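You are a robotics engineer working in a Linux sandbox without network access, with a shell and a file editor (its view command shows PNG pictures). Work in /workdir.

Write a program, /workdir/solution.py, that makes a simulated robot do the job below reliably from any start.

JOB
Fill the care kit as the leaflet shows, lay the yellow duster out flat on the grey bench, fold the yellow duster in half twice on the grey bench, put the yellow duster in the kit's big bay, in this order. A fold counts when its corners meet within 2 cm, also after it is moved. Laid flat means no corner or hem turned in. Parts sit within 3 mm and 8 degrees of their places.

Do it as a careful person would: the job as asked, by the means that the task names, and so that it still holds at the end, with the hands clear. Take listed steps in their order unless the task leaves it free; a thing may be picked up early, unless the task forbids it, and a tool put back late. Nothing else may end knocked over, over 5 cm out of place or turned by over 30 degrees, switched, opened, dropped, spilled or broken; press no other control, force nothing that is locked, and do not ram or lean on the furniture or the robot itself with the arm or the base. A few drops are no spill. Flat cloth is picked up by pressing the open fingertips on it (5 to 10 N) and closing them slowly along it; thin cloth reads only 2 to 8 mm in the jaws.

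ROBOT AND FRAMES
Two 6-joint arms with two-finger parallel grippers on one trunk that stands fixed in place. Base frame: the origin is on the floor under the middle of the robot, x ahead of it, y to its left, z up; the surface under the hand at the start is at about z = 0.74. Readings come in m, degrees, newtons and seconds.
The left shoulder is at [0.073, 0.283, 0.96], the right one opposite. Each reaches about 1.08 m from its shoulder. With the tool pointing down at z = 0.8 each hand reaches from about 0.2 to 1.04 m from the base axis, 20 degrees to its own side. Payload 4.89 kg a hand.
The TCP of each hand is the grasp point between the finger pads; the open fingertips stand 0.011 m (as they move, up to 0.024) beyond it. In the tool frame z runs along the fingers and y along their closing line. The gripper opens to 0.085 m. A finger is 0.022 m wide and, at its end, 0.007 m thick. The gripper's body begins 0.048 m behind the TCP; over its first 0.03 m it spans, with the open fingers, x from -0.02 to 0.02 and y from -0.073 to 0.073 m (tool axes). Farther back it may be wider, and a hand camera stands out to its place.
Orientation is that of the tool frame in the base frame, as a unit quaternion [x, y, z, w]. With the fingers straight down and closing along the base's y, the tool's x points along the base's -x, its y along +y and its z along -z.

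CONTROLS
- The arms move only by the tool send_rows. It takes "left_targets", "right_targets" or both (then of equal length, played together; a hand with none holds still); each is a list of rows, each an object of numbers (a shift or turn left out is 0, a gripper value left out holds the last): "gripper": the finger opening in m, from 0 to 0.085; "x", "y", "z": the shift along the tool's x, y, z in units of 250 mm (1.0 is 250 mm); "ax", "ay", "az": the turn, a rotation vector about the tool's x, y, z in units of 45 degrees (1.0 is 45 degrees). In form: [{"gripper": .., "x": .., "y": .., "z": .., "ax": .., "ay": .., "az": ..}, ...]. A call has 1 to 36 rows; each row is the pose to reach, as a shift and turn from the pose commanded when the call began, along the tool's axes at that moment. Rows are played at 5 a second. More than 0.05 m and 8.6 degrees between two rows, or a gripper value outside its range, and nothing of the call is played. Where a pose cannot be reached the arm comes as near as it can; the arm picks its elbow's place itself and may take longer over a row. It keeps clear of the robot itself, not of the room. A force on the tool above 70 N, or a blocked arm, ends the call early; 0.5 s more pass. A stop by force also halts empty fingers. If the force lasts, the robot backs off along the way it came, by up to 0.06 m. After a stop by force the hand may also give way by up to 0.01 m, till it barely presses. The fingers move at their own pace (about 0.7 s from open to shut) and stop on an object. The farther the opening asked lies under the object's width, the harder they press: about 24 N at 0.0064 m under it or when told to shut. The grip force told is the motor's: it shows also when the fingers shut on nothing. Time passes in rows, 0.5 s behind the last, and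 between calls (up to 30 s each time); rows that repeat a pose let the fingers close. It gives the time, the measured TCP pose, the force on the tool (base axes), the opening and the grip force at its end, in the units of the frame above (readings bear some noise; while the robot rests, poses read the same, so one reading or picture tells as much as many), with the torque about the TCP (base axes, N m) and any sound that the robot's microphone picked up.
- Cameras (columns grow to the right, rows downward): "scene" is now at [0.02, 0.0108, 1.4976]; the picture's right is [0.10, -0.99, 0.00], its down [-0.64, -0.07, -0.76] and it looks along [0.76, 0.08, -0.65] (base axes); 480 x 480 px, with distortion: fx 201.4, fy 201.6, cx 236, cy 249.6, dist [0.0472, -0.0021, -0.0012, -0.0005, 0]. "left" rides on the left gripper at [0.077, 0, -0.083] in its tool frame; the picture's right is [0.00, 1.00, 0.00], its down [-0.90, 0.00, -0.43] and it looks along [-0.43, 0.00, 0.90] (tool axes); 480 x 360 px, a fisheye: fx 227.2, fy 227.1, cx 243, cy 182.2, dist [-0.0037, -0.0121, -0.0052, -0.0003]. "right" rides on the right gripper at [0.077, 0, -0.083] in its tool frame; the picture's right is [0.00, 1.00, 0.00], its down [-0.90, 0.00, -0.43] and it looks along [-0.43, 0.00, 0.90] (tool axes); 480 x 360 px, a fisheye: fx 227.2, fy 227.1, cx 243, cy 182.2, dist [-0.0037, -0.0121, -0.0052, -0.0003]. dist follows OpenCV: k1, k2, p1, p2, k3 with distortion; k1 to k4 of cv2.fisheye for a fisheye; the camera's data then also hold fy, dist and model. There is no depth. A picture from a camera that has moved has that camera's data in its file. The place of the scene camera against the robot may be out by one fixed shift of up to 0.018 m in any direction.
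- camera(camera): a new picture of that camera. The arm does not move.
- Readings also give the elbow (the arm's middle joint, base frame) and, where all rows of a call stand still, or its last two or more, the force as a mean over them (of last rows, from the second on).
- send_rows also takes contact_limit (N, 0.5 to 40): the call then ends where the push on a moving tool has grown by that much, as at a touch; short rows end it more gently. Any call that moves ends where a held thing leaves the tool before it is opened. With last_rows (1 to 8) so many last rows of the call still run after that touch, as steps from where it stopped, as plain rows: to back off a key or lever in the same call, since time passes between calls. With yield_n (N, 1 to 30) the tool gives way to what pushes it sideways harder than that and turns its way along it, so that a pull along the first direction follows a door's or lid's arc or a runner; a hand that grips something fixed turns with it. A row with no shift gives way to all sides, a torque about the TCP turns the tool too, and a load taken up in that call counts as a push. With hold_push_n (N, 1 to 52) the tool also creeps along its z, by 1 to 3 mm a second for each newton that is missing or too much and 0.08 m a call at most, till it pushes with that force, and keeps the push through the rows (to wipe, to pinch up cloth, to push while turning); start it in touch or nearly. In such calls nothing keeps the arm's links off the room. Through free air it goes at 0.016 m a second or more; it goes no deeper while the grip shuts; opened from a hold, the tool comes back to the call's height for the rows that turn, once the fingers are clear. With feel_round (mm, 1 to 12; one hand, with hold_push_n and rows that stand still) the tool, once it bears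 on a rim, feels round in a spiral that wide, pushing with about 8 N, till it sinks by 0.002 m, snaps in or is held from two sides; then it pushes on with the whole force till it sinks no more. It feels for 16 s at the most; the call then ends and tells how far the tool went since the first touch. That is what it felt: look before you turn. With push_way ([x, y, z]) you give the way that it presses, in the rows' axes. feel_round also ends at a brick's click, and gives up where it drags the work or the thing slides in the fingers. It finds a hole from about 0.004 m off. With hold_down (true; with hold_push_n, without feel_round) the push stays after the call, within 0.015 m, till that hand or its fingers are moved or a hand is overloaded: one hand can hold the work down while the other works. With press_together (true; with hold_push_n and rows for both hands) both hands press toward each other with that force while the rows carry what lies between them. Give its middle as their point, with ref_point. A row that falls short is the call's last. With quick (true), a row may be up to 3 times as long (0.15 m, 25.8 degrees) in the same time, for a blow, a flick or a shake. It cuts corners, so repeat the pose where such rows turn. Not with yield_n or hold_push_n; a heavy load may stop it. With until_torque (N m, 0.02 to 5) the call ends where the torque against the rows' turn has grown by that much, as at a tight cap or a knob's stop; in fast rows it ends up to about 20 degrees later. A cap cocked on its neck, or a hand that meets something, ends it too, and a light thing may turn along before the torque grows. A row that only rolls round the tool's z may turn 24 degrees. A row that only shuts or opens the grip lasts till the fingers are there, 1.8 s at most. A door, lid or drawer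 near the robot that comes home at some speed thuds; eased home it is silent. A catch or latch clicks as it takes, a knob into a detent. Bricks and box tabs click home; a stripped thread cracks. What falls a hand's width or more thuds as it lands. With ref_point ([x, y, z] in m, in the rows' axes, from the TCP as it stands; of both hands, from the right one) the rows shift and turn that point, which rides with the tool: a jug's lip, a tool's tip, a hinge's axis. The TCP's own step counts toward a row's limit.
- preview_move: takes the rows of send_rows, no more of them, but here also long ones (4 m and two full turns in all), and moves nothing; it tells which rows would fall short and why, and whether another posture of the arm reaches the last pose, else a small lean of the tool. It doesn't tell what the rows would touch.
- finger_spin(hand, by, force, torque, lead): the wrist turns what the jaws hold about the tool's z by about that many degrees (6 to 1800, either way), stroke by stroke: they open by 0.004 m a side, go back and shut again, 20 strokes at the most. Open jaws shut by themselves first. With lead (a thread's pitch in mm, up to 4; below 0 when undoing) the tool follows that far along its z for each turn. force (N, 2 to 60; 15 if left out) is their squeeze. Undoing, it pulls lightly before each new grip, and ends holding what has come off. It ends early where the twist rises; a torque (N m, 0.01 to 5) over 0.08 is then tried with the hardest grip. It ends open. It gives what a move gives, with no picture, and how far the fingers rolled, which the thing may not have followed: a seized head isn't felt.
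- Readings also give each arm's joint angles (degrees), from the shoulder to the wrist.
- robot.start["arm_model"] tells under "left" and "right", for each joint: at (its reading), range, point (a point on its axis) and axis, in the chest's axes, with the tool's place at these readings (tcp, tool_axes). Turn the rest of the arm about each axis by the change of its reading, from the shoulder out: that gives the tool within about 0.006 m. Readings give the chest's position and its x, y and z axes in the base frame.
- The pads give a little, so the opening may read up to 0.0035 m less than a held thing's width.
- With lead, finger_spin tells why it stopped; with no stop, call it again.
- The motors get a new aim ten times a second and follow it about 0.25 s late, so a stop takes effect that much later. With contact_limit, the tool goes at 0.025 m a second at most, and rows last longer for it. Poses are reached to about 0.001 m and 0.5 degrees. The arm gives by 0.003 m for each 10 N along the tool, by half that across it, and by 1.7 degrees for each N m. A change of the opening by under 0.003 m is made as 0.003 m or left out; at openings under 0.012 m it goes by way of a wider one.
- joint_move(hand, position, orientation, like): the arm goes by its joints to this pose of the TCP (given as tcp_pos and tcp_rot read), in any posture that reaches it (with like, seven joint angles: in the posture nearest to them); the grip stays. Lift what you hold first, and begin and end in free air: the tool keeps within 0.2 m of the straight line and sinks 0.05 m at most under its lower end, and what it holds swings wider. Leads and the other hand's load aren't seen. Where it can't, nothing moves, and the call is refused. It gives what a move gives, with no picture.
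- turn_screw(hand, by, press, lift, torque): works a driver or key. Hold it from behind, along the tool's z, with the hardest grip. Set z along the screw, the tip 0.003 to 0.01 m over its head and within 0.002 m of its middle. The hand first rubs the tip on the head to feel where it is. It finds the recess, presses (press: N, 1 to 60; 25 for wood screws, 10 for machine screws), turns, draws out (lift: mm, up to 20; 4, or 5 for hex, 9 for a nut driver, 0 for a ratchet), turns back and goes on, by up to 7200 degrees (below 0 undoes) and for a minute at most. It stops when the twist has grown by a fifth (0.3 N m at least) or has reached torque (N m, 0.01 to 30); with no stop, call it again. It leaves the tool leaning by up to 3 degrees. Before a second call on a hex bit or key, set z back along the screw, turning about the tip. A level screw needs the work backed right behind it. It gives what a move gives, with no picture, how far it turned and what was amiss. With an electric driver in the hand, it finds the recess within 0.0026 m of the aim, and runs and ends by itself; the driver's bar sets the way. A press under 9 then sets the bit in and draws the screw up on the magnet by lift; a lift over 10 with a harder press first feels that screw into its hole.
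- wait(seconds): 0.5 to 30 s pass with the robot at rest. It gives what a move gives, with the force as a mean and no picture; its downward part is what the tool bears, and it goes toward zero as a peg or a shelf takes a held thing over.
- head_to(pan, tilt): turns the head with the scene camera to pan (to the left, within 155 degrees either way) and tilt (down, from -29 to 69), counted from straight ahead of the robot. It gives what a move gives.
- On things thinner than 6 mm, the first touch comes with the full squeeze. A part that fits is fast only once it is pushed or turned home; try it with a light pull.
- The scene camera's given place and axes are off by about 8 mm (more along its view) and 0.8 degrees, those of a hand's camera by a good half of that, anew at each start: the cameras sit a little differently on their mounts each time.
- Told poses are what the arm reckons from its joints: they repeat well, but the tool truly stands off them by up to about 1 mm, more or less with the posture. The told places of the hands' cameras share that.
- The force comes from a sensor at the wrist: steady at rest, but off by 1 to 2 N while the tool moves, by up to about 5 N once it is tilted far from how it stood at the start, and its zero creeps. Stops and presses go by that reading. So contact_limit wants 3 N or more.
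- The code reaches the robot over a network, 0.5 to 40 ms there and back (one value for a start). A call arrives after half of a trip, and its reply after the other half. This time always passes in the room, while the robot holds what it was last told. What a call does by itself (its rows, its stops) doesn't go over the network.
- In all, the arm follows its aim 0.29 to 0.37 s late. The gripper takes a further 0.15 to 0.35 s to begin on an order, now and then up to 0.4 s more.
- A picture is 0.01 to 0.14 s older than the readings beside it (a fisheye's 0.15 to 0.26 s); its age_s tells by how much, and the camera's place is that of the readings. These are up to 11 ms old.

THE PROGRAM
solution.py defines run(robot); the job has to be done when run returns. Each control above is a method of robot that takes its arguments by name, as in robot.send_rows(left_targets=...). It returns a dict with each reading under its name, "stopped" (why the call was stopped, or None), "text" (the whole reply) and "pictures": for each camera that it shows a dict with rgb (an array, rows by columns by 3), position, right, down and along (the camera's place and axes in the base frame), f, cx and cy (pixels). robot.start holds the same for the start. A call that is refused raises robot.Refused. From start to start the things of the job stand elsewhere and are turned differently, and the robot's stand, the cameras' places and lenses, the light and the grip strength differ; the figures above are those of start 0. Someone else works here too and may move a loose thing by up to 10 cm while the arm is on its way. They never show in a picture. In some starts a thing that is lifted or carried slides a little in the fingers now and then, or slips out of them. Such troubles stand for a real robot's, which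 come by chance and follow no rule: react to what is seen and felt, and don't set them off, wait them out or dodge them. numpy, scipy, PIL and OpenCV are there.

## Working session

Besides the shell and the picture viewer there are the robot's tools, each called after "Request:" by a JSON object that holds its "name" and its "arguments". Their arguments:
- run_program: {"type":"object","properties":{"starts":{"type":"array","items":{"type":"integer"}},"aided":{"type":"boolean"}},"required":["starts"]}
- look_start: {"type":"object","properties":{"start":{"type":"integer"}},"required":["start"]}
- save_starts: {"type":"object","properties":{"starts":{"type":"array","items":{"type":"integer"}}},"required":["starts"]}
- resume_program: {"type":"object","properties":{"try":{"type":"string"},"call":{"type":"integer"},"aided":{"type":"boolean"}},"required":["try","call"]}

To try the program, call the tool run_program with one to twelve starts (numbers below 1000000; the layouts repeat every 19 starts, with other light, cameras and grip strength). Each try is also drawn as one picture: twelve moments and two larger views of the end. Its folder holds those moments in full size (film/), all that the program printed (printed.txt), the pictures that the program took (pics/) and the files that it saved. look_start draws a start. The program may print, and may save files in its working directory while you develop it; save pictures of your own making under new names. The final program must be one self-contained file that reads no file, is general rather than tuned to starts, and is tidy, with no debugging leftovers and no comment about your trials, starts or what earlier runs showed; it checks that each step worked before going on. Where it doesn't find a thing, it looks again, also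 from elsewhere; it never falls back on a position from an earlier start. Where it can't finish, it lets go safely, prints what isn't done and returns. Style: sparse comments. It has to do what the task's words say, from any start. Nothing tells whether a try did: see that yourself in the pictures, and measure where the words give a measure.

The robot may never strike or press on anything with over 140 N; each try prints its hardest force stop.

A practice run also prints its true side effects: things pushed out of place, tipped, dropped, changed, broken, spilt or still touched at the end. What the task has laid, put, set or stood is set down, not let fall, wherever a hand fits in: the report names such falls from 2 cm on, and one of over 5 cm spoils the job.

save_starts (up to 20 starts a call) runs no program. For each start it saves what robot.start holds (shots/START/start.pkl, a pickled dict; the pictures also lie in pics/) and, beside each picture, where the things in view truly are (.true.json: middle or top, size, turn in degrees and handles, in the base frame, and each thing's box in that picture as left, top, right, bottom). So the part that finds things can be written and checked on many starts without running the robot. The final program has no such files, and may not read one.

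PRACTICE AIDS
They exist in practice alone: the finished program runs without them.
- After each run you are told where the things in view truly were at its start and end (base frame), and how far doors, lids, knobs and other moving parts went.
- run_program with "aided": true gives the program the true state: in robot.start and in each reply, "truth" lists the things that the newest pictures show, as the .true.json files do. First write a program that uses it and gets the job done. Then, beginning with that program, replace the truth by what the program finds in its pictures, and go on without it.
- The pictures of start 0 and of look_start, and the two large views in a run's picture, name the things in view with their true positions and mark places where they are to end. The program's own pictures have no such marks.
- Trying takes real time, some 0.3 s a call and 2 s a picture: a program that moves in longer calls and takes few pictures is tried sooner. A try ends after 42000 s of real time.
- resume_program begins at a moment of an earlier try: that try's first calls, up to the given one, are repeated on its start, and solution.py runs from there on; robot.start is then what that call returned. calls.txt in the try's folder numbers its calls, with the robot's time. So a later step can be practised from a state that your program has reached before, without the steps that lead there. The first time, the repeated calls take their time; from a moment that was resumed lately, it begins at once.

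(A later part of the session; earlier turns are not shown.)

```bash
cd /workdir && cat src/c1_outline.py && ls dev && cat dev/mk.sh dev/snaphooks.py dev/clothlog.py dev/exp26.py dev/exp24.py dev/resumed.py; cat dev/queue.txt
```

```text
# ---------------------------------------------------------------- seeing the duster

SIDE, LAYER, PINCH, TIP = 0.313, 0.0008, 0.044, fingertip(0)
TRIM, OVERHANG, FLANGE = 0.012, 0.018, 0.012

# The near fingertip's way round the overhanging edge: ahead of the bench's edge, above its top, opening, dip.
SCOOP = np.array([(-0.034, 0.012, 0.056, 0), (-0.032, -0.006, 0.08, 18), (-0.022, -0.03, 0.08, 35),
                  (-0.008, -0.032, 0.08, 35), (-0.004, -0.014, 0.072, 33), (-0.002, 0, 0.055, 27),
                  (0.003, 0.005, 0.038, 25), (0.006, 0.007, 0.019, 25), (0.008, 0.008, 0, 25)])


class Outline:
    """The duster from above; its points run anticlockwise, a millimetre apart."""

    def __init__(self, views, grid, allowed, z):
        yellow, seen = grid.mosaic(views, [view.yellow() for view in views], z)
        mask = cv2.morphologyEx(np.uint8((yellow > 0.5) & allowed), cv2.MORPH_OPEN, np.ones((7, 7)))
        contours = cv2.findContours(mask, cv2.RETR_EXTERNAL, cv2.CHAIN_APPROX_NONE)[0]
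        contour = max(contours, key=cv2.contourArea, default=None)
        self.area = 0 if contour is None else cv2.contourArea(contour) * grid.cell ** 2 / SIDE ** 2
        if self.area < 0.04:
            raise Trouble("the duster is not in sight")
        self.grid, self.mask = grid, cv2.drawContours(np.zeros_like(mask), [contour], 0, 1, -1)
        self.open = cv2.erode(np.uint8((seen > 0) & allowed), np.ones((5, 5)), borderValue=0)
        raw = gaussian_filter1d(grid.place(contour[:, 0, ::-1]), 1.5, axis=0, mode="wrap")
        raw = raw if cv2.contourArea(np.float32(raw), True) > 0 else raw[::-1]
        run = np.cumsum(norm(raw - np.roll(raw, 1, 0)))
        steps = np.arange(0, run[-1], 0.001)
        self.points = np.column_stack([*(np.interp(steps, run, v, period=run[-1]) for v in raw.T), np.full(len(steps), z)])
        self.middle = at(grid.xy[self.mask > 0].mean(0), z)
        self.whole = self.holds(self.points, self.open).all()
        self.quad = self.quadrangle()

    def holds(self, points, mask=None):
        index = (points[..., :2] - self.grid.low) / self.grid.cell
        return pick(self.mask if mask is None else mask, index[..., ::-1]) > 0

    def stretch(self, i, j):
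        return np.roll(self.points, -i, 0)[:(j - i) % len(self.points) + 1]

    def angles(self, reach):
        """The inner angle at each point, between the points so many millimetres off."""
        a, b = (np.roll(self.points, s * reach, 0) - self.points for s in (-1, 1))
        return np.degrees(np.arctan2(np.cross(a, b)[:, 2], (a * b).sum(1))) % 360

    def tips(self):
        """The outline's corners, each with a mark from 0 to 1 for looking like a corner of the cloth."""
        near, middling, far = map(self.angles, (14, 28, 55))
        tips = np.flatnonzero((middling == minimum_filter1d(middling, 41, mode="wrap")) & (middling < 150))
        return [(k, np.exp(-(max(near[k] - 104, 0) / 16) ** 2 - ((middling[k] - 95) / 17) ** 2 - ((far[k] - 92) / 22) ** 2))
                for k in tips]

    def quadrangle(self):
        """Where straight lines along its four sides meet; the first side is the one nearest to the robot."""
        yaw = wrap(cv2.minAreaRect(np.float32(self.points[:, :2]))[2], 90)
        ends = [np.argmax(self.points @ toward(yaw + way)) for way in (135, 225, 315, 45)]
        lines = []
        for i, j in zip(ends, np.roll(ends, -1)):
            side = self.stretch(i, j if j != i else j + 2)
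            side = side[len(side) // 12:len(side) - len(side) // 12, :2]
            normal = np.linalg.svd(side - side.mean(0), full_matrices=False)[2][1]
            lines.append([*normal, normal @ side.mean(0)])
        pairs = np.stack([np.roll(lines, 1, 0), lines], 1)
        return np.array([at(np.linalg.lstsq(pair[:, :2], pair[:, 2], rcond=None)[0], self.middle[2]) for pair in pairs])

    def corners(self):
        """The quadrangle's corners, each moved to where the edges run that are close to it."""
        corners = []
        for k, corner in enumerate(self.quad):
            ways = unit(self.quad[[(k + 1) % 4, k - 1]] - corner)
            normals = np.cross(UP, ways)
            along, aside = ways @ (self.points - corner).T, normals @ (self.points - corner).T
            close = (along > 0.01) & (along < 0.035) & (abs(aside) < np.minimum(along, 0.025))
            shifts = (aside * close).sum(1) / np.maximum(close.sum(1), 1)
            corners.append(corner + np.linalg.lstsq(normals, shifts, rcond=None)[0])
        return np.array(corners)

    def sides(self):
        return norm(np.roll(self.quad, -1, 0) - self.quad)

    def is_flat(self, creases):
        """Whether it shows in full size, with no hem tucked in and no corner more cut off than creases explain."""
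        corners, hull = self.corners(), cv2.convexHull(np.float32(self.points[:, :2]))
        dent = max(cv2.pointPolygonTest(hull, p[:2].tolist(), True) for p in self.points[::3])
        blunt, bent = (norm(self.points - ends[:, None]).min(1).max() for ends in (corners, self.quad))
        return (self.whole and norm(corners - np.roll(corners, 1, 0)).min() > SIDE - 0.008 - creases
                and dent < 0.0065 + creases / 2 and blunt < 0.009 + creases / 2 and bent < 0.014 + creases)

    def footing(self, tip, along, inward, hem):
        """Where to pinch it near this tip: both fingertips on the cloth, or at least astride of it."""
        a, b = (v.reshape(-1, 1) for v in np.meshgrid(np.arange(0.014, 0.1, 0.002), np.arange(-0.03, 0.07, 0.002)))
        places = tip + a * along + b * inward
        pads = places[:, None] + [0.009 * s * along + 0.027 * t * inward for s in (-1, 0, 1) for t in (-1, 1)]
        bare = 1 - self.holds(pads).mean(1) + 9 * ~self.holds(places)
        return places[np.argmin((a + abs(b - 0.03 * hem)).ravel() + (0.3 if hem else 0.04) * bare)]

    def pairs(self, last):
        """Pairs of places to lift it by, the best first, as (places, inward, whether along a hem)."""
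        found = []
        for (i, first), (j, second) in itertools.permutations(self.tips(), 2):
            a, b = self.points[[i, j]]
            length, along = norm(b - a), unit(b - a)
            inward = np.cross(UP, along)
            bulge = abs((self.stretch(i, j) - a) @ inward).max()
            straight = bulge < 0.016 and (max(first, second) > 0.25 or length > 0.26) or bulge < 0.04 and self.area > 0.6
            hem = (straight and self.area > 0.25 and 0.16 < length < SIDE + 0.02
                   and self.holds(self.stretch(i, j), self.open).mean() > 0.7)
            worth = 0.6 * min(length, 0.3) + 0.06 * (first + second) - 0.1 * (length > 0.35 and self.area > 0.36)
            if hem:
                handy = 0.3 * inward @ last if self.area < 0.8 else 0.2 * min(inward @ last, 0) - 0.4 * max(inward[0], 0)
                worth = 0.3 + (0.4 + first + second) * min(length / 0.3, 1) ** 3 * (1 + handy - 15 * bulge)
            if hem and self.area > 0.92 and length > 0.27:
                # Always the right-hand hem: each comes in its turn, and none is creased over and over.
                worth = length + np.interp(heading(inward), [-180, -90, 0, 90], [4.3, 4.5, 3.7, 6.5], period=360)
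            if length > 0.13 and (hem or i < j):
                found.append((worth, (self.footing(a, along, inward, hem), self.footing(b, -along, inward, hem)), inward, hem))
        return [option[1:] for option in sorted(found, key=lambda option: -option[0])]

    def singles(self):
        """Places for one hand, as (place, closing line): near its corners first, then farther in."""
        tips = [self.points[k] for k, _ in sorted(self.tips(), key=lambda tip: -tip[1])]
        places = []
        for depth, tip in itertools.product((0.04, 0.075), tips):
            near = self.points[norm(self.points - tip) < 0.04]
            inward = unit(near.mean(0) - tip)
            places.append((tip + depth * inward, inward))
        places += [(self.middle, toward(way)) for way in (0, 90)]
        return [(place, way) for place, way in places if self.holds(place)]
__pycache__
a.png
b.png
c2_plough_version.py
c_old.py
cd.py
clothlog.py
col.pkl
cplan.py
cplan2.py
crop.py
cs.py
cz.py
dbg.py
ds.py
exp1.py
exp10.py
exp11.py
exp12.py
exp13.py
exp14.py
exp15.py
exp16.py
exp17.py
exp18.py
exp19.py
exp2.py
exp20.py
exp21.py
exp22.py
exp23.py
exp24.py
exp25.py
exp26.py
exp3.py
exp4.py
exp5.py
exp6.py
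exp7.py
exp8.py
exp9.py
expc.py
f1.py
fit023.pkl
fl.pkl
fl.py
fl2.py
fs.py
ins.py
kitlog.py
ks.py
lc.py
lib0.py
lick.py
looks.py
mk.sh
moved.py
nextpar.py
nth.sh
off.py
par.py
pic.py
plan.py
queue.txt
replay.py
resumed.py
sheet.py
shovel.py
sn.py
snaphooks.py
solution_059.py
src_053
st.py
st2.py
t.py
t1.txt
t10.py
t2.py
t3.py
t4.py
t5.py
t6.py
t7.py
t8.py
t9.py
tr.py
#!/bin/bash
# dev build: sources + logging hooks + experiment
cd /workdir; (cat src/*.py; echo; echo "import sys; sys.path.insert(0,'/workdir/dev')"; for f in "$@"; do cat dev/$f; done) > solution.py; python3 -m py_compile solution.py && python3 -m pyflakes solution.py 2>/dev/null | grep -v "may be undefined\|unable to detect" | head
NS=[0]
def snap(tag,cams=('left','right')):
    spy=SPY[0]; ims=[]
    for c in cams:
        rgb=np.asarray(spy.camera(camera=c)['pictures'][c]['rgb']); ims.append(rgb[::-1,::-1] if c!='scene' else rgb[60:420])
    t=spy.duster(); c=np.array(t[0]); say('SNAP',tag,np.round(c*1000).astype(int).tolist(),t[1:],[a.width for a in DU[0].arms],[np.round((a.tcp+TIP*a.axes[:,2])*1000).astype(int).tolist() for a in DU[0].arms])
    im=np.ascontiguousarray(np.vstack(ims)[...,::-1]); cv2.putText(im,tag,(115,50),0,.6,(0,255,0),2); cv2.imwrite('snap%02d.png'%NS[0],im); NS[0]+=1
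hook(Duster,'scoop',after=lambda s,r,*o:snap('scooped'))
hook(Duster,'slip_off',before=lambda s,*a:snap('laid'),after=lambda s,*a:snap('freed'))
REC=[]
def pv(v): return (v.rgb,v.p,v.R,v.focal,v.middle,v.k,v.hand)
_oi=Outline.__init__
def oi(s,views,grid,allowed,z):
    t=SPY[0].duster(); sc=SC[0]
    REC.append(dict(n=SPY[0].n,views=[pv(v) for v in views],low=grid.low,shape=grid.shape,allowed=np.packbits(allowed),z=z,true=t,front=sc.front,tray=(sc.tray.p,heading(sc.tray.R[:,0])),stage=STAGE[0],last=DU[0].last))
    pickle.dump(REC,open('looks.pkl','wb'))
    _oi(s,views,grid,allowed,z)
    c=np.array(t[0]); d=norm(c[:,None]-c)
    say('LOOK',STAGE[0],'area %.2f'%s.area,'open',t[1],'whole',int(s.whole),'sides',mm(s.sides()),'flaw',[int(s.is_flat(0))],'true',mm([d[0,1],d[1,2],d[2,3],d[3,0],d[0,2],d[1,3]]),'top',t[2],'' if STAGE[0]=='spread' else '\n      CORNERS %s quad %s'%(np.round(c*1000).astype(int).tolist(),np.round(s.quad[:,:2]*1000).astype(int).tolist()))
Outline.__init__=oi
STAGE=['']; SC=[None]; DU=[None]
for nm in ('spread','fold','fold_again','turn_round','stow'): hook(Duster,nm,before=lambda s,*a,nm=nm:STAGE.__setitem__(0,nm))
hook(Duster,'__init__',before=lambda s,sc:(SC.__setitem__(0,sc),DU.__setitem__(0,s)))
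def _g(s,spots,*a):
    REC[-1]['spots']=[p+R[:,2]*0.02 for p,R in spots.values()]; pickle.dump(REC,open('looks.pkl','wb'))
hook(Duster,'gather',before=_g)
hook(Duster,'drag_out',before=lambda s,spots,l,apart,yaws,away:say('DRAG away',away,'apart %.3f'%apart,list(yaws.values()),[ang(R) for p,R in spots.values()]))
for nm in ('release','smooth'): hook(Duster,nm,before=lambda s,*a:say('  release apart %.3f'%norm(s.arms[0].p-s.arms[1].p),[a.width for a in s.arms]))
hook(Duster,'unfurl',before=lambda s,*a:say('UNFURL'))
_p=Rig.play
def p2(s,rows,**o):
    r=_p(s,rows,**o)
    if 'hold_push_n' in o and 'feel_round' not in o: say('  pinch z',np.array([a.tcp[2] for a in rows]),[a.width for a in rows],np.array([a.force for a in rows]).round(1).tolist())
    if r and not o: say('  SHORT',r,[(a.side,a.tcp,rows[a][-1][0],round(a.roll(a.tcp,a.axes)),np.degrees(norm(rotvec(a.axes.T@rows[a][-1][1]))).round()) for a in rows],'gap',s.gap({}))
    return r
Rig.play=p2
hook(Duster,'let_go',before=lambda s:say('  LETGO',[a.width for a in s.arms]))
OUT=[None]
hook(Duster,'check',before=lambda s,o,*a:OUT.__setitem__(0,o))
def stroke(d):
    o=OUT[0]; a,b,c,e=o.corners(); arm=d.rig.left; way=heading(a-b)
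    t=np.array(SPY[0].duster()[0]).mean(0); corner,sg=(a,-1) if norm(a-t)<norm(b-t) else (b,1)
    say('loose',d.loose,'corner',sg)
    tip=at(corner+sg*.014*toward(way)+.026*toward(way-90),FLOOR+.012)
    spots={arm:scooping(arm,tip,.06,0,way)[:2]}
    d.descend(spots,.06); p=arm.p
    steps=[(0,.06)]*6+[(k*.002,.06+k*.004) for k in range(1,6)]+[(.01,.08)]*2
    d.rig.play({arm:[(p-s*toward(way-90),arm.R,g) for s,g in steps]},hold_push_n=4)
    d.rise([arm]); snap('stroked',('left',))
@quiet
def run(robot):
    spy=SPY[0]=Spy(robot); rig=Rig(spy); scene=Scene(rig); scene.survey()
    scene.parts={n:scene.tray.seated(n) for n in HOLES}
    d=Duster(scene); ck=d.check; d.begin()
    def check(*a):
        try: ck(*a)
        except Trouble as t: say('CHECK FAILS',t)
    d.check=check
    if startno()%3==0:
        def old(route):
            snap('laid'); k=STAGE[0]=='stow'
            legs=[(-.013,.009),(-.031,.042)] if k else [(.012,.005),(.035,.026)]
            d.release([{a:(a.p+[x,0,z],a.R) for a in d.arms} for x,z in legs]); snap('freedA')
        d.slip_off=old
    try: d.turn_round(d.fold_again(d.fold(d.spread()))); d.stow(); say('ALL DONE'); stroke(d)
    except Trouble as t:
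        say('FAILED',t); d.let_go()
from nextpar import nextpar
@quiet
def run(robot):
    global SCOOP,OVERHANG
    P=nextpar(); d=resumed(robot,'036_start34'); STAGE[0]='fold'
    SCOOP=P.get('t',SCOOP); OVERHANG=P.get('v',OVERHANG)
    h=d.holds; cnt=[P.get('force',0)]
    def holds(l):
        snap('shut'); cnt[0]-=1
        return h(l) and cnt[0]<0
    d.holds=holds
    hook(Duster,'press',after=lambda *a:snap('pressed'))
    m,apart,bite=d.scoop(d.look(BENCH+P.get('z',.004)),P.get('n',2))
    d.follow(d.carry(m,apart,[(.03,.795),(.09,.85)]),.08,1); snap('up')
import re
def resumed(robot,run):
    spy=SPY[0]=Spy(robot); rig=Rig(spy); sc=Scene(rig)
    l=[l for l in open(f'/workdir/runs/{run}/log.txt') if ' front ' in l][0]
    v=[np.array([float(x) for x in re.split(r'[, ]+',m.strip()) if x]) for m in re.findall(r'\[([-\d., ]+)\]',l)]
    sc.front=float(re.search(r'front (\S+)',l)[1]); sc.tray=Tray(v[0],0); sc.end=v[0][1]+.315
    sc.leaflet=Leaflet(v[1],float(re.search(r'leaflet \[.*?\] (\S+)',l)[1])); sc.board=Board([v[0][0],v[0][1]-.645],0)
    rig.left.mount[:]=v[-2]/1000; rig.right.mount[:]=v[-1]/1000; rig.left.parked=at([.42,min(.5,sc.end-.2)],1.02),down()
    sc.parts={n:sc.tray.seated(n) for n in HOLES}
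    for a in rig.arms: a.grip=round(a.width,3) if a.width>.015 else 0
    d=Duster(sc); d.begin(); return d
force=1,z=.007,n=4
```

```bash
cd /workdir && ls; ls -d */060* 2>/dev/null | head -20; cat dev/st.py dev/st2.py dev/sn.py dev/sheet.py
```

```text
__pycache__
dev
pics
runs
shots
solution.py
src
start0
runs/060_start100
runs/060_start101
runs/060_start102
runs/060_start103
runs/060_start104
runs/060_start105
runs/060_start106
runs/060_start107
runs/060_start108
runs/060_start109
runs/060_start110
runs/060_start111
import sys,glob,re,numpy as np
# per stage: corners relative to their mean (x,y) and height, sorted by final height order
for d in sorted(glob.glob(f'/workdir/runs/{sys.argv[1]}_start*'),key=lambda d:int(d.split('start')[1])):
    if sys.argv[2:] and d.split('start')[1] not in sys.argv[2:]: continue
    L=open(d+'/log.txt').read().split('\n'); print(d.split('start')[1],'drags',sum('DRAG' in l for l in L),'unfurl',sum('UNFURL' in l for l in L),[re.search(r'area (\S+)',l)[1] for l in L if 'LOOK spread' in l])
    rows=[]
    for i,l in enumerate(L):
        m=re.search(r'SNAP (\S+) (\[\[.*?\]\]) \(.*?\) (\[.*?\]) (\[\[.*\]\])',l)
        if m: rows.append((m[1],np.array(eval(m[2])),(np.array(eval(m[3]))*1e4).astype(int).tolist()))
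        elif 'LOOK' in l and 'LOOK spread' not in l and 'LOOK fold ' not in l: rows.append((l.split('LOOK ')[1].split()[0],np.array(eval(re.match(r'\s*CORNERS (.*) quad',L[i+1])[1])),''))
        elif 'FAIL' in l or 'Error' in l: rows.append((l,None,''))
    order=None
    for t,C,w in rows:
        if C is None: print('    ',t[:150]); continue
        D=np.linalg.norm(C[:,None]-C,axis=2).max()
        if D>100: continue
        if order is None: order=np.argsort(C[:,2]+0.01*np.arange(4)) if t!='laid' else None
    fin=[C for t,C,w in rows if t=='fold_again' and np.ptp(C[:,0])<60]
    order=np.argsort(fin[0][:,2]) if fin else np.arange(4)
    for t,C,w in rows:
        if C is None: continue
        D=np.linalg.norm(C[:,None]-C,axis=2).max()
        if D>100 or t=='freed' and 0: continue
        C=C[order]; print('   %-10s %4.1f'%(t,D),' '.join('(%3d %3d %3d)'%tuple(c-[*C[0,:2],740]) for c in C),w if t in('scooped',) else '')
import sys,glob,re,numpy as np
# the two held corners through fold 2, relative to the nearer hand's fingertips; first the one that ends on top
for d in sorted(glob.glob(f'/workdir/runs/{sys.argv[1]}_start*'),key=lambda d:int(d.split('start')[1])):
    L=open(d+'/log.txt').read().split('\n')
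    fl=[l for l in L if 'LOOK spread' in l][-1]
    i=[k for k,l in enumerate(L) if 'LOOK fold ' in l]
    if not i: continue
    S=np.array(eval(re.match(r'\s*CORNERS (.*) quad',L[i[0]+1])[1])); near=np.argsort(S[:,0])[:2]; near=near[np.argsort(S[near,2])]
    out=['%s flat top %s strip %s'%(d.split('start')[1],fl.split()[-1],(S[near]-[*S[near[0],:2],740]).tolist())]
    n=0
    for l in L:
        m=re.search(r'SNAP (\S+) (\[\[.*?\]\]) \(.*?\) (\[.*?\]) (\[\[.*\]\])',l)
        if m and n<2:
            C,w,H=(np.array(eval(x)) for x in m.groups()[1:]); k=np.argmin(abs(H[:,1]-C[near,1].mean())); sg=1-2*k
            out.append('%s %s %s %s'%(m[1],'LR'[k],(w*1e4).astype(int).tolist() if n==0 else '',((C[near]-H[k])*[1,sg,1]).tolist())); n+=1
    print(' | '.join(out))
import sys,glob,re,numpy as np
for d in sorted(glob.glob(f'/workdir/runs/{sys.argv[1]}_start*'),key=lambda d:int(d.split('start')[1])):
    if sys.argv[2:] and d.split('start')[1] not in sys.argv[2:]: continue
    print(d.split('start')[1]); L=open(d+'/log.txt').read().split('\n')
    for i,l in enumerate(L):
        m=re.search(r'SNAP (\S+) (\[\[.*?\]\]) \(.*?\) (\[.*?\]) (\[\[.*\]\])',l)
        if m:
            C,w,H=(np.array(eval(x)) for x in m.groups()[1:]); k=np.argmin(abs(H[:,1]-C[:,1].mean())); sg=1-2*k
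            print('   %-8s'%m[1],'LR'[k],(w*1e4).astype(int).tolist(),((C-H[k])*[1,sg,1]).tolist())
import sys
from PIL import Image, ImageDraw
# usage: sheet.py out cols scale [r] files...
out=sys.argv[1]; cols=int(sys.argv[2]); sc=float(sys.argv[3]); fs=sys.argv[4:]
rot=fs[0]=='r'
if rot: fs=fs[1:]
import os
fs=[f for f in fs if os.path.exists(f)]
ims=[Image.open(f).convert('RGB') for f in fs]
if rot: ims=[i.rotate(180) if 'scene' not in f else i for i,f in zip(ims,fs)]
ims=[i.resize((int(i.width*sc),int(i.height*sc)),Image.LANCZOS) for i in ims]
w=max(i.width for i in ims); h=max(i.height for i in ims)
W=Image.new('RGB',(w*cols,h*((len(ims)+cols-1)//cols)))
for k,im in enumerate(ims):
    ImageDraw.Draw(im).text((3,3),'/'.join(fs[k].split('/')[-3:]).replace('pics/',''),fill=(0,255,255))
    W.paste(im,((k%cols)*w,(k//cols)*h))
W.save(out)
```

```bash
cd /workdir && python3 dev/st2.py 060; python3 dev/st.py 060; ls runs/060_start105; cat runs/060_start105/calls.txt | tail -40; cat dev/kitlog.py dev/nextpar.py
```

```text
100 flat top 0.75 strip [[0, 0, 1], [5, 4, 2]] | scooped L [23, 23] [[-11, 3, 22], [-12, 5, 28]] | laid L  [[-1, 3, 25], [0, 5, 30]]
101 flat top 0.752 strip [[0, 0, 1], [0, -13, 8]] | scooped R [28, 28] [[-11, -8, 24], [-15, -1, 33]] | laid R  [[0, -9, 26], [0, -1, 35]]
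102 flat top 0.747 strip [[0, 0, 1], [-3, -8, 2]] | scooped R [33, 22] [[-10, 1, 21], [-12, 7, 28]] | laid R  [[-1, 1, 23], [0, 8, 30]]
103 flat top 0.751 strip [[0, 0, 2], [-1, 5, 5]] | scooped L [23, 23] [[-9, 8, 18], [-10, 13, 22]] | laid L  [[-1, 8, 20], [1, 13, 24]]
104 flat top 0.747 strip [[0, 0, 1], [-3, -7, 3]] | scooped R [32, 23] [[-10, 5, 20], [-11, 12, 25]] | laid R  [[-1, 5, 22], [0, 13, 26]]
105 flat top 0.751 strip [[0, 0, 1], [8, -3, 4]] | scooped L [32, 32] [[-3, 9, 5], [-11, -3, 26]] | laid L  [[-1, 10, 7], [1, -2, 29]]
106 flat top 0.746 strip [[0, 0, 1], [1, -6, 6]] | scooped R [28, 28] [[-9, 4, 19], [-11, 8, 25]] | laid R  [[-1, 4, 22], [1, 8, 27]]
107 flat top 0.751 strip [[0, 0, 1], [-3, 10, 3]] | scooped L [32, 23] [[-2, -3, 2], [-14, 8, 31]] | laid L  [[-2, -4, 2], [-2, 9, 32]]
108 flat top 0.746 strip [[0, 0, 1], [-4, 4, 4]] | scooped L [25, 27] [[-8, 6, 18], [-12, 7, 29]] | laid L  [[-1, 7, 20], [0, 8, 30]]
109 flat top 0.752 strip [[0, 0, 8], [-2, 8, 12]] | scooped L [25, 28] [[-10, 4, 20], [-10, 11, 24]] | laid L  [[0, 4, 23], [1, 11, 26]]
110 flat top 0.753 strip [[0, 0, 1], [2, 5, 1]] | scooped L [23, 28] [[-10, 4, 20], [-11, 7, 23]] | laid L  [[0, 4, 22], [1, 8, 25]]
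111 flat top 0.748 strip [[0, 0, 1], [0, -6, 3]] | scooped R [27, 25] [[-10, 5, 22], [-12, 8, 28]] | laid R  [[-1, 4, 24], [1, 7, 30]]
100 drags 3 unfurl 0 ['0.19', '0.55', '0.81', '1.03']
   laid       59.4 (  0   0   1) ( -2   8   9) (-42  -1  39) (-41   1  44) 
   freed      17.2 (  0   0   1) ( -1   8   3) (-10   2  14) ( -2   2  18) 
   fold_again 17.2 (  0   0   1) ( -1   8   3) (-10   2  14) ( -2   2  18) 
   stow       16.4 (  0   0   1) (  2  -7   3) ( 10   0  14) (  2  -2  17) 
   scooped    11.2 (  0   0  37) ( -2  -7  41) (  1  -3  40) ( -3  -4  47) [39, 39]
   laid       11.4 (  0   0  45) (  1  -7  50) (  3  -3  47) (  2  -5  55) 
   freed      16.4 (  0   0   7) (  0  -6  10) ( 11  -2  19) (  3  -2  22) 
   stow       16.4 (  0   0   7) (  0  -6  10) ( 11  -2  19) (  3  -2  22) 
   stroked    15.7 (  0   0   7) (  0  -5   9) ( 10  -2  19) (  2  -2  21) 
101 drags 11 unfurl 0 ['0.19', '0.47', '0.46', '0.63', '0.38', '0.73', '0.88', '0.95', '0.97', '0.96', '0.82', '1.04']
   laid       60.9 (  0   0   1) (-41   1  46) ( -4  -9   7) (-41   9  37) 
   freed      24.8 (  0   0   1) (  5  -5   5) ( -4  -9   5) (-17   2  14) 
   fold_again 24.8 (  0   0   1) (  5  -5   5) ( -4  -9   5) (-17   2  14) 
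   stow       24.0 (  0   0   1) ( -4   4   4) (  4   9   4) ( 17  -2  14) 
   scooped    15.5 (  0   0  31) ( -3   3  44) (  0   7  33) (  3   0  30) [39, 44]
   laid       16.1 (  0   0  36) (  2   3  49) (  1   8  38) (  2   1  33) 
   freed      24.2 (  0   0   7) (  0   6  13) (  2   9  12) ( 20   4  20) 
   stow       24.2 (  0   0   7) (  0   6  13) (  2   9  12) ( 20   4  20) 
   stroked    23.4 (  0   0   7) ( -1   6  12) (  2   9  11) ( 19   4  20) 
102 drags 4 unfurl 0 ['0.22', '0.22', '0.70', '0.92', '1.03']
   laid       60.4 (  0   0   1) ( -2 -11   2) (-42  -4  37) (-41 -11  44) 
   freedA     18.2 (  0   0   1) ( -1 -11   1) (-15  -1   7) (  0  -9  12) 
   fold_again 18.2 (  0   0   1) ( -1 -11   1) (-15  -1   7) (  0  -9  12) 
   stow       18.8 (  0   0   1) (  3  12   1) ( 17   1   7) (  2   9  12) 
   scooped    15.3 (  0   0  32) ( -2   9  38) (  4   2  30) ( -3   6  43) [41, 41]
   laid       14.3 (  0   0  36) (  0   9  43) (  2   3  32) (  2   6  46) 
   freedA     21.5 (  0   0   7) ( -1   9   8) ( 19   4  14) (  4   8  19) 
   stow       21.5 (  0   0   7) ( -1   9   8) ( 19   4  14) (  4   8  19) 
   stroked    20.5 (  0   0   7) ( -1   8   7) ( 18   5  14) (  1   8  14) 
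103 drags 4 unfurl 0 ['0.18', '0.44', '0.86', '0.84', '1.02']
   laid       47.4 (  0   0   1) ( -5   8   7) (-31  14  34) (-33   9  30) 
   freed      16.2 (  0   0   1) ( -4   8   4) ( -1  15   7) ( -8  12   8) 
   fold_again 16.2 (  0   0   1) ( -4   8   4) ( -1  15   7) ( -8  12   8) 
   stow       17.2 (  0   0   1) (  5  -9   4) (  2 -16   7) (  9 -12   8) 
   scooped    33.9 (  0   0  30) ( -1  -5  36) (-12   9  55) (-13  -4  61) [136, 72]
   laid       33.3 (  0   0  35) (  2  -5  40) (  0   8  62) (  1  -4  68) 
   freed      15.0 (  0   0  15) (  1  -3  18) ( -1  -2  27) (  2 -10  26) 
   stow       15.0 (  0   0  15) (  1  -3  18) ( -1  -2  27) (  2 -10  26) 
   stroked    17.3 (  0   0   7) (  0  -2  15) (  3  -7  16) (  7 -13  16) 
104 drags 3 unfurl 0 ['0.16', '0.60', '0.82', '1.02']
   laid       47.2 (  0   0   3) ( -3  -8   4) (-30 -10  38) (-31  -2  34) 
   freed      12.8 (  0   0   1) ( -3  -9   2) (  4 -12   3) ( -5  -7   5) 
   fold_again 12.8 (  0   0   1) ( -3  -9   2) (  4 -12   3) ( -5  -7   5) 
   stow       11.6 (  0   0   1) (  4   9   1) ( -3  11   3) (  7   7   5) 
   scooped    22.2 (  0   0  26) (  1   7  26) (  0   8  24) ( -5  12  44) [49, 133]
   laid       22.9 (  0   0  28) (  0   6  28) (  0   8  29) (  2  11  48) 
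   freed      22.1 (  0   0  13) (  5   7  16) (  3   9  17) ( 12  11  28) 
   stow       22.1 (  0   0  13) (  5   7  16) (  3   9  17) ( 12  11  28) 
   stroked    17.5 (  0   0   9) (  0   7  10) (  0   8  12) ( 11  11  17) 
105 drags 7 unfurl 1 ['0.22', '0.40', '0.39', '0.40', '0.37', '0.38', '0.54', '0.62', '1.02']
     [206 527s 2209r] FAILED the fingers do not get all its layers
   laid       48.1 (  0   0   1) (  0   1   5) (-27 -12  39) (-29   0  17) 
   freedA     32.6 (  0   0   1) (  1   2   2) (  3  -2  18) (-23   0  24) 
   fold_again 32.6 (  0   0   1) (  1   2   2) (  3  -2  18) (-23   0  24) 
   stow       31.9 (  0   0   1) ( -1  -2   2) ( -3   2  17) ( 22   0  24) 
106 drags 3 unfurl 0 ['0.17', '0.76', '0.98', '1.03']
   laid       45.5 (  0   0   2) ( -3  -5  11) (-29  -1  37) (-31   3  32) 
   freed       9.9 (  0   0   1) ( -1  -5   2) (  5  -3   2) ( -3   0   7) 
   fold_again  9.9 (  0   0   1) ( -1  -5   2) (  5  -3   2) ( -3   0   7) 
   stow       10.3 (  0   0   1) (  1   5   2) ( -4   4   3) (  5   1   7) 
   scooped    10.9 (  0   0  32) (  0   5  33) ( -3   3  42) (  0   1  37) [40, 45]
   laid       11.4 (  0   0  37) (  0   5  38) (  1   3  48) (  3   1  42) 
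   freed       9.7 (  0   0   7) (  1   2   8) ( -2   2  10) (  7   0  13) 
   stow        9.7 (  0   0   7) (  1   2   8) ( -2   2  10) (  7   0  13) 
   stroked     9.4 (  0   0   7) (  1   3   8) ( -1   3  10) (  7   2  13) 
107 drags 3 unfurl 0 ['0.18', '0.48', '0.78', '1.03']
   laid       57.7 (  0   0   1) ( -1   7   5) (-37   5  45) (-37  -8  15) 
   freed      33.4 (  0   0   1) (  0   8   2) (  7   8   3) (-18  -5  21) 
   fold_again 33.4 (  0   0   1) (  0   8   2) (  7   8   3) (-18  -5  21) 
   stow       33.7 (  0   0   1) (  0  -7   2) ( -8  -7   4) ( 18   6  21) 
   scooped    13.2 (  0   0  32) (  0  -7  33) ( -4  -6  43) (  1   3  35) [40, 40]
   laid       10.3 (  0   0  32) (  1  -7  33) (  0  -2  42) (  2   1  36) 
   freed      22.3 (  0   0   7) (  0  -5   9) ( -6  -1  11) ( 12   1  24) 
   stow       22.3 (  0   0   7) (  0  -5   9) ( -6  -1  11) ( 12   1  24) 
   stroked    20.6 (  0   0   7) ( -1  -5   9) ( -7  -1   9) (  8   1  23) 
108 drags 5 unfurl 0 ['0.17', '0.21', '0.54', '0.64', '0.99', '1.04']
   laid       54.3 (  0   0   1) (  0   3   6) (-33   3  44) (-34   2  34) 
   freedA     17.9 (  0   0   1) ( -1   4   2) ( 10   3   3) ( -6   4  11) 
   fold_again 17.9 (  0   0   1) ( -1   4   2) ( 10   3   3) ( -6   4  11) 
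   stow       16.2 (  0   0   1) (  1  -4   3) (-10  -4   3) (  5  -4   9) 
   scooped    16.1 (  0   0  30) (  1  -4  31) ( -5  -3  45) (  1  -4  34) [47, 40]
   laid       16.4 (  0   0  35) (  1  -4  37) (  2  -3  51) (  3  -5  38) 
   freedA     17.3 (  0   0   7) (  0  -4   8) ( -7  -2  10) (  9  -5  16) 
   stow       17.3 (  0   0   7) (  0  -4   8) ( -7  -2  10) (  9  -5  16) 
   stroked    17.2 (  0   0   7) (  0  -4   8) ( -7  -3  10) (  9  -5  16) 
109 drags 4 unfurl 0 ['0.19', '0.46', '0.86', '0.95', '1.02']
   laid       44.2 (  0   0   1) ( -2   8   7) (-26   7  36) (-27   0  33) 
   freed      13.2 (  0   0   1) ( -2   8   4) (  7  10   6) (  1   5   7) 
   fold_again 13.2 (  0   0   1) ( -2   8   4) (  7  10   6) (  1   5   7) 
   stow       13.6 (  0   0   1) (  2  -9   4) ( -7 -11   5) ( -1  -5   7) 
   scooped    15.8 (  0   0  33) (  0  -8  34) ( -5  -9  45) ( -3  -6  44) [39, 39]
   laid       16.4 (  0   0  37) (  1  -9  39) (  1 -10  50) (  3  -6  48) 
   freed      12.4 (  0   0   7) (  0  -8  10) ( -3 -11  12) (  2  -8  13) 
   stow       12.4 (  0   0   7) (  0  -8  10) ( -3 -11  12) (  2  -8  13) 
   stroked    37.7 (  0   0   7) ( -1  -7  10) ( -7 -17  12) ( -8  -8  43) 
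110 drags 3 unfurl 0 ['0.18', '0.69', '0.75', '1.02']
   laid       43.0 (  0   0   1) ( -4   4   5) (-25  -8  35) (-26 -12  32) 
   freed      18.2 (  0   0   1) ( -4   4   2) (  9  -4   5) (  5  -9  11) 
   fold_again 18.2 (  0   0   1) ( -4   4   2) (  9  -4   5) (  5  -9  11) 
   stow       15.8 (  0   0   1) (  4  -5   2) ( -8   4   5) ( -4   8   6) 
   scooped    19.5 (  0   0  35) (  1  -4  34) ( -4   7  47) ( -3  10  47) [40, 40]
   laid       19.2 (  0   0  38) (  0  -5  37) (  1   6  51) (  2   9  50) 
   freed      11.5 (  0   0   7) (  1  -3   8) ( -7   5  10) ( -2   7  12) 
   stow       11.5 (  0   0   7) (  1  -3   8) ( -7   5  10) ( -2   7  12) 
   stroked    11.7 (  0   0   7) (  1  -3   8) ( -7   5  11) ( -3   7  12) 
111 drags 3 unfurl 0 ['0.17', '0.64', '0.96', '1.02']
   laid       56.1 (  0   0   2) ( -2  -6   8) (-36   0  45) (-38   3  39) 
   freedA     12.2 (  0   0   1) ( -2  -6   4) (  6  -2   4) ( -5   0   9) 
   fold_again 12.2 (  0   0   1) ( -2  -6   4) (  6  -2   4) ( -5   0   9) 
   stow       11.2 (  0   0   1) (  3   6   4) ( -5   2   4) (  5  -1   8) 
   scooped    12.8 (  0   0  35) (  1   6  37) ( -4   2  47) (  2   0  41) [53, 40]
   laid       11.4 (  0   0  41) (  1   6  42) (  2   2  52) (  4   0  44) 
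   freedA     10.9 (  0   0   7) (  0   5  10) ( -3   1  11) (  7  -2  14) 
   stow       10.9 (  0   0   7) (  0   5  10) ( -3   1  11) (  7  -2  14) 
   stroked    10.9 (  0   0   7) (  0   5  10) ( -3   1  11) (  7  -2  14) 
calls.txt
film
film.png
log.txt
looks.pkl
pics
printed.txt
snap00.png
snap01.png
snap02.png
solution.py
truthlog.pkl
168 429.2 s camera
169 430.2 s send_rows
170 434.1 s send_rows
171 440.1 s send_rows
172 442.8 s send_rows
173 445.8 s send_rows
174 446.6 s send_rows
175 454.1 s send_rows
176 455.2 s send_rows
177 456.8 s send_rows
178 462.1 s send_rows
179 462.1 s camera
180 462.1 s camera
181 464.8 s send_rows
182 467.4 s send_rows
183 470.4 s send_rows
184 471.2 s send_rows
185 473.8 s send_rows
186 474.9 s send_rows
187 481.9 s send_rows
188 483.7 s send_rows
189 484.8 s send_rows
190 488.6 s send_rows
191 491.6 s send_rows
192 492.4 s send_rows
193 493.2 s send_rows
194 494.3 s send_rows
195 501.3 s send_rows
196 503.1 s send_rows
197 504.1 s send_rows
198 508.0 s send_rows
199 511.0 s send_rows
200 511.8 s send_rows
201 512.8 s send_rows
202 513.9 s send_rows
203 520.9 s send_rows
204 522.1 s send_rows
205 523.1 s send_rows
206 527.0 s send_rows
207 528.0 s wait
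from dbg import *
TN=dict(zip(HOLES,['cream filler stick','orange filler stick','brown filler stick','black filler stick','round wax brush','green wax tin','red wax tin','oil bottle']))
SPY=[None]
def mm(v): return np.round(np.array(v)*1000,1).tolist()
def err(part):
    t=SPY[0].T.get(TN[part.name])
    return 'no truth' if not t else 'err %s tilt %.0f/%s'%(mm(part.p-t['centre']),np.degrees(np.arccos(np.clip(part.axis[2],-1,1))),t['tilt'])
def hook(cls,name,before=None,after=None):
    f=getattr(cls,name)
    def g(self,*a,**k):
        if before: before(self,*a,**k)
        r=f(self,*a,**k)
        if after: after(self,r,*a,**k)
        return r
    setattr(cls,name,g)
say=lambda *a:SPY[0].say(*a)
def ang(R): return 'yaw %.0f lean %.0f'%(heading(R[:,1])-90,np.degrees(np.arccos(min(1,-R[2,2]))))
hook(Scene,'survey',after=lambda s,r:[say('front',round(s.front,3),'tray',s.tray.p,round(s.tray.sharp,2),'board',round(s.board.sharp,2),'leaflet',s.leaflet.p,round(heading(s.leaflet.R[:,0])),round(s.leaflet.sharp,2),(SPY[0].T.get('care kit leaflet') or {}).get('centre'),mm(s.rig.left.mount),mm(s.rig.right.mount))]+[print('    ',p.name,round(p.mark,2),err(p)) for p in s.parts.values()])
hook(Kit,'take',before=lambda s,g:say('TAKE',g.part.name,g.arm.side,g.part.p,ang(g.R),'open',round(g.opening,3),'worth',round(g.worth,3)),after=lambda s,r,g:say('  took w',g.arm.width,'mark %.2f'%g.part.mark,err(g.part)))
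hook(Kit,'enter',before=lambda s,*a:say('  hold in hand',err(s.carried()),'w',s.held.arm.width))
hook(Kit,'looks_seated',after=lambda s,r:say('  SEATED',r,err(s.scene.tray.seated(s.held.part.name))))
hook(Kit,'set_down',before=lambda s,spin,place:say('SET',place,ang(spin@s.held.R)))
hook(Kit,'insert',before=lambda s,spin:say('INSERT',ang(spin@s.held.R)),after=lambda s,r,spin:[say('  home',s.is_home(p.name),'mark %.2f'%p.mark,mm(p.p-s.scene.tray.seated(p.name).p),err(p)) for p in list(s.scene.parts.values())[-1:]])
hook(Kit,'follow_tray',after=lambda s,r,*a:say('  tray went',mm(r),round(s.scene.tray.sharp,2)))
hook(Kit,'lower',after=lambda s,r,*a:say('  lower',r,'foot',mm(s.carried().rims()[:,2].min()-BENCH),s.held.arm.force))
hook(Kit,'seek',before=lambda s,n,l:say('SEEK',n,l),after=lambda s,r,n,l:say('  found',s.scene.parts[n].p,'%.2f'%s.scene.parts[n].mark,err(s.scene.parts[n])))
hook(Kit,'inspect',after=lambda s,r:say('INSPECT',r,[(round(float(p.mark),2),mm(norm(p.p-s.scene.tray.seated(p.name).p)),round(np.degrees(np.arccos(p.axis[2])))) for p in s.scene.parts.values() if hasattr(p,'mark')]))
hook(Kit,'abandon',before=lambda s:say('ABANDON'))


def dump(s,*a):
    sc=s.scene; pickle.dump(dict(parts={n:(p.p,p.axis) for n,p in sc.parts.items()},duster=sc.duster,front=sc.front,end=sc.end,slabs=[(t.p,heading(t.R[:,0])) for t in (sc.tray,sc.board,sc.leaflet)]),open('scene%d.pkl'%SPY[0].n,'wb'))
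hook(Kit,'choose_stage',after=lambda s,r,p,u,anyhow:anyhow and (say('ANYHOW',bool(r)),dump(s)))
def nextpar():
    L=open('/workdir/dev/queue.txt').read().strip().split('\n'); open('/workdir/dev/queue.txt','w').write('\n'.join(L[1:])+'\n'); print('PAR',L[0]); return eval('dict(%s)'%L[0])
```

```bash
cd /workdir && for s in 101 105 107 103 104; do echo == $s; grep -n "LOOK fold\|SNAP\|LOOK stow" runs/060_start$s/log.txt | cut -c1-110; done; cat dev/dbg.py | head -80; python3 dev/sheet.py dev/a.png 3 1.0 runs/060_start107/snap00.png runs/060_start107/snap01.png runs/060_start107/snap02.png
```

```text
== 101
80:[216 582s 2622r] LOOK fold area 0.51 open 0.52 whole 1 sides [158.0, 319.4, 155.2, 321.4] flaw [0] true [14
83:[226 602s 2701r] SNAP scooped [[534, -49, 789], [538, -42, 780], [830, -67, 741], [822, -77, 745]] (0.48, 0
84:[229 606s 2727r] LOOK fold_again area 0.11 open 0.3 whole 0 sides [153.9, 62.8, 153.8, 71.8] flaw [0] true 
86:[232 609s 2756r] SNAP laid [[800, -63, 786], [800, -55, 777], [841, -64, 741], [837, -73, 747]] (0.25, 0.78
87:[237 615s 2783r] SNAP freed [[846, -69, 745], [824, -62, 754], [841, -64, 741], [837, -73, 745]] (0.25, 0.7
88:[240 618s 2787r] LOOK fold_again area 0.26 open 0.25 whole 1 sides [161.7, 163.3, 159.5, 158.8] flaw [0] tr
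93:[252 651s 2876r] LOOK stow area 0.26 open 0.27 whole 1 sides [156.1, 160.6, 161.7, 163.3] flaw [0] true [24
96:[262 672s 2975r] SNAP scooped [[538, 68, 784], [544, 65, 770], [541, 65, 771], [541, 72, 773]] (0.24, 0.784
97:[267 684s 3080r] SNAP laid [[652, 353, 789], [652, 351, 773], [650, 350, 776], [651, 358, 778]] (0.22, 0.78
98:[272 693s 3122r] SNAP freed [[617, 356, 753], [637, 354, 760], [617, 350, 747], [619, 359, 752]] (0.26, 0.7
99:[277 705s 3132r] LOOK stow area 0.25 open 0.26 whole 1 sides [155.4, 153.0, 157.5, 160.8] flaw [0] true [21
104:[282 716s 3164r] SNAP stroked [[615, 356, 752], [635, 354, 760], [616, 350, 747], [618, 359, 751]] (0.26, 
== 105
55:[144 393s 1562r] LOOK fold area 0.51 open 0.51 whole 1 sides [156.7, 322.3, 158.3, 320.2] flaw [0] true [31
58:[154 413s 1641r] SNAP scooped [[347, 59, 762], [623, 75, 741], [623, 77, 744], [339, 47, 783]] (0.48, 0.783
59:[157 417s 1670r] LOOK fold_again area 0.11 open 0.31 whole 0 sides [157.2, 72.1, 158.8, 61.7] flaw [0] true
61:[160 421s 1703r] SNAP laid [[597, 74, 757], [626, 74, 741], [626, 75, 745], [599, 62, 779]] (0.25, 0.779) [
63:[165 426s 1732r] SNAP freedA [[603, 74, 764], [626, 74, 741], [627, 76, 742], [629, 72, 758]] (0.26, 0.764)
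64:[168 429s 1735r] LOOK fold_again area 0.27 open 0.26 whole 1 sides [167.7, 159.7, 167.5, 158.8] flaw [0] tr
69:[180 462s 1829r] LOOK stow area 0.27 open 0.27 whole 1 sides [166.9, 160.7, 166.1, 162.3] flaw [0] true [31
== 107
32:[84 210s 839r] LOOK fold area 0.51 open 0.51 whole 1 sides [156.8, 319.8, 157.0, 319.2] flaw [0] true [10.8
35:[94 230s 917r] SNAP scooped [[831, 113, 741], [826, 122, 741], [535, 104, 788], [547, 93, 759]] (0.49, 0.78
36:[97 234s 944r] LOOK fold_again area 0.11 open 0.31 whole 0 sides [153.3, 72.7, 154.3, 65.7] flaw [0] true [
38:[100 238s 977r] SNAP laid [[837, 113, 741], [836, 120, 745], [800, 118, 785], [800, 105, 755]] (0.25, 0.785
39:[105 243s 1008r] SNAP freed [[840, 112, 741], [840, 120, 742], [847, 120, 743], [822, 107, 761]] (0.26, 0.7
40:[108 246s 1012r] LOOK fold_again area 0.26 open 0.26 whole 1 sides [162.3, 159.2, 160.2, 162.8] flaw [0] tr
45:[120 281s 1106r] LOOK stow area 0.27 open 0.27 whole 1 sides [162.0, 163.5, 163.3, 159.3] flaw [0] true [7.
48:[130 303s 1215r] SNAP scooped [[542, -11, 772], [542, -18, 773], [538, -17, 783], [543, -8, 775]] (0.23, 0.
49:[135 317s 1345r] SNAP laid [[649, 361, 772], [650, 354, 773], [649, 359, 782], [651, 362, 776]] (0.21, 0.78
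50:[140 321s 1371r] SNAP freed [[622, 362, 747], [622, 357, 749], [616, 361, 751], [634, 363, 764]] (0.27, 0.7
51:[145 334s 1382r] LOOK stow area 0.25 open 0.27 whole 1 sides [154.4, 160.0, 156.0, 156.4] flaw [0] true [5.
56:[150 345s 1419r] SNAP stroked [[620, 362, 747], [619, 357, 749], [613, 361, 749], [628, 363, 763]] (0.27, 0
== 103
37:[100 274s 1077r] LOOK fold area 0.51 open 0.5 whole 1 sides [156.8, 318.0, 157.5, 322.7] flaw [0] true [315
40:[110 296s 1171r] SNAP scooped [[440, 64, 779], [735, 70, 745], [741, 61, 741], [441, 59, 775]] (0.49, 0.78)
41:[113 300s 1203r] LOOK fold_again area 0.11 open 0.3 whole 0 sides [154.3, 71.4, 154.4, 74.2] flaw [0] true 
43:[116 304s 1237r] SNAP laid [[711, 73, 774], [737, 67, 747], [742, 59, 741], [709, 68, 770]] (0.27, 0.775) [
44:[121 308s 1254r] SNAP freed [[741, 74, 747], [738, 67, 744], [742, 59, 741], [734, 71, 748]] (0.28, 0.759) 
45:[124 312s 1258r] LOOK fold_again area 0.27 open 0.28 whole 1 sides [166.1, 161.6, 167.7, 155.9] flaw [0] tr
50:[136 346s 1358r] LOOK stow area 0.27 open 0.27 whole 1 sides [168.0, 159.0, 164.9, 162.6] flaw [0] true [8.
55:[162 407s 1722r] SNAP scooped [[429, -58, 795], [440, -72, 776], [441, -67, 770], [428, -71, 801]] (0.21, 0
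56:[167 420s 1849r] SNAP laid [[557, 281, 802], [559, 268, 780], [557, 273, 775], [558, 269, 808]] (0.2, 0.808
57:[172 425s 1874r] SNAP freed [[509, 268, 767], [511, 267, 758], [510, 270, 755], [512, 260, 766]] (0.25, 0.7
58:[177 438s 1885r] LOOK stow area 0.25 open 0.25 whole 1 sides [164.9, 147.8, 157.5, 154.1] flaw [0] true [9.
63:[182 449s 1920r] SNAP stroked [[502, 265, 756], [499, 270, 755], [499, 272, 747], [506, 259, 756]] (0.26, 0
== 104
30:[84 214s 911r] LOOK fold area 0.50 open 0.49 whole 1 sides [153.8, 321.4, 157.2, 316.1] flaw [0] true [318.
33:[94 235s 1001r] SNAP scooped [[739, -59, 742], [440, -54, 777], [439, -61, 782], [732, -69, 742]] (0.49, 0.
34:[97 238s 1027r] LOOK fold_again area 0.12 open 0.3 whole 0 sides [153.7, 74.0, 152.6, 74.3] flaw [0] true [
36:[100 242s 1060r] SNAP laid [[739, -59, 743], [708, -61, 774], [709, -69, 778], [736, -67, 744]] (0.26, 0.77
37:[105 248s 1090r] SNAP freed [[741, -58, 741], [736, -65, 745], [745, -70, 743], [738, -67, 742]] (0.27, 0.7
38:[108 251s 1095r] LOOK fold_again area 0.26 open 0.27 whole 1 sides [164.6, 160.1, 161.8, 158.9] flaw [0] tr
43:[120 284s 1196r] LOOK stow area 0.26 open 0.27 whole 1 sides [159.5, 160.1, 162.7, 162.8] flaw [0] true [10
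48:[146 346s 1574r] SNAP scooped [[445, 67, 766], [440, 79, 784], [445, 75, 764], [446, 74, 766]] (0.22, 0.785
49:[151 358s 1673r] SNAP laid [[558, 354, 768], [560, 365, 788], [558, 362, 769], [558, 360, 768]] (0.2, 0.79)
50:[156 367s 1726r] SNAP freed [[518, 353, 753], [530, 364, 768], [521, 362, 757], [523, 360, 756]] (0.25, 0.7
51:[161 380s 1736r] LOOK stow area 0.25 open 0.25 whole 1 sides [159.7, 149.1, 156.0, 157.7] flaw [0] true [22
56:[166 390s 1768r] SNAP stroked [[514, 353, 749], [525, 364, 757], [514, 361, 752], [514, 360, 750]] (0.25, 0
import os,time,pickle,numpy as np,cv2
import sys,traceback
VERB=True
def quiet(f):
    def run(robot):
        sys.stdout=open('log.txt','w',buffering=1)
        try: f(robot)
        except Exception: traceback.print_exc(file=sys.stdout)
        sys.stdout=sys.__stdout__
    return run
np.set_printoptions(precision=4,suppress=True,linewidth=200)
class Spy:
    def __init__(s,robot):
        s._r=robot; s.start=robot.start; s.Refused=robot.Refused; s.T={}; s.n=0; s.t=robot.start.get('time',0); s.t0=time.time(); s._up(robot.start); s.log=[]
    def _up(s,r):
        for t in r.get('truth') or []: s.T[t['name']]=t
    def __getattr__(s,k):
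        f=getattr(s._r,k)
        def g(**kw):
            r=f(**kw); s.n+=1; s.t=r.get('time',s.t); s.reply=r
            if k=='camera':
                s._up(r); c=kw['camera']; s.log.append((s.n,c,r.get('truth'),getattr(s,'last',s.start).get(c+'_gripper_width')))
                pickle.dump(s.log,open('truthlog.pkl','wb'))
            else: s.last=r
            import re
            tx=' | '.join(l for l in r['text'].split('\n') if l.strip() and not re.match(r"(time|left_|right_|chest|head pan|(left|right) joints allow)",l))
            tx=re.sub(r'[^|]*as much as was asked[^|]*','',tx).strip(' |')
            if r.get('stopped') and not tx and VERB: tx='stop '+r['stopped'][:60]+str([r[a+'_tcp_pos'] for a in('left','right') if a+'_targets' in kw])
            if k!='camera' and tx: print(f'   [{s.n}] {k}:',tx[:330])
            return r
        return g
    def say(s,*a): print(f'[{s.n} {s.t:.0f}s {time.time()-s.t0:.0f}r]',*a,flush=True)
    def duster(s):
        d=s.T.get('yellow duster')
        return (d['own_corners'],d['lies_open'],d['top_z']) if d else None
def startno(): return int(os.getcwd().split('start')[-1].split('_')[0])
def draw(name,view,grid,o=None,pts=(),z=0.743,true=None):
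    im=np.ascontiguousarray(view.sample(view.rgb,grid.points(z)))
    px=lambda p:tuple(int(v) for v in ((np.asarray(p[:2])-grid.low)/grid.cell)[::-1])
    if o is not None: cv2.polylines(im,[np.array([px(c) for c in o.corners])],True,(0,0,255),1)
    for p,c in zip(pts,[(255,0,0),(0,160,0)]*4): cv2.circle(im,px(p),9,c,2)
    for p in (true if true is not None else []): cv2.drawMarker(im,px(p),(255,0,255),cv2.MARKER_CROSS,10,2)
    cv2.imwrite(name,im[::-1,::-1,::-1])
```

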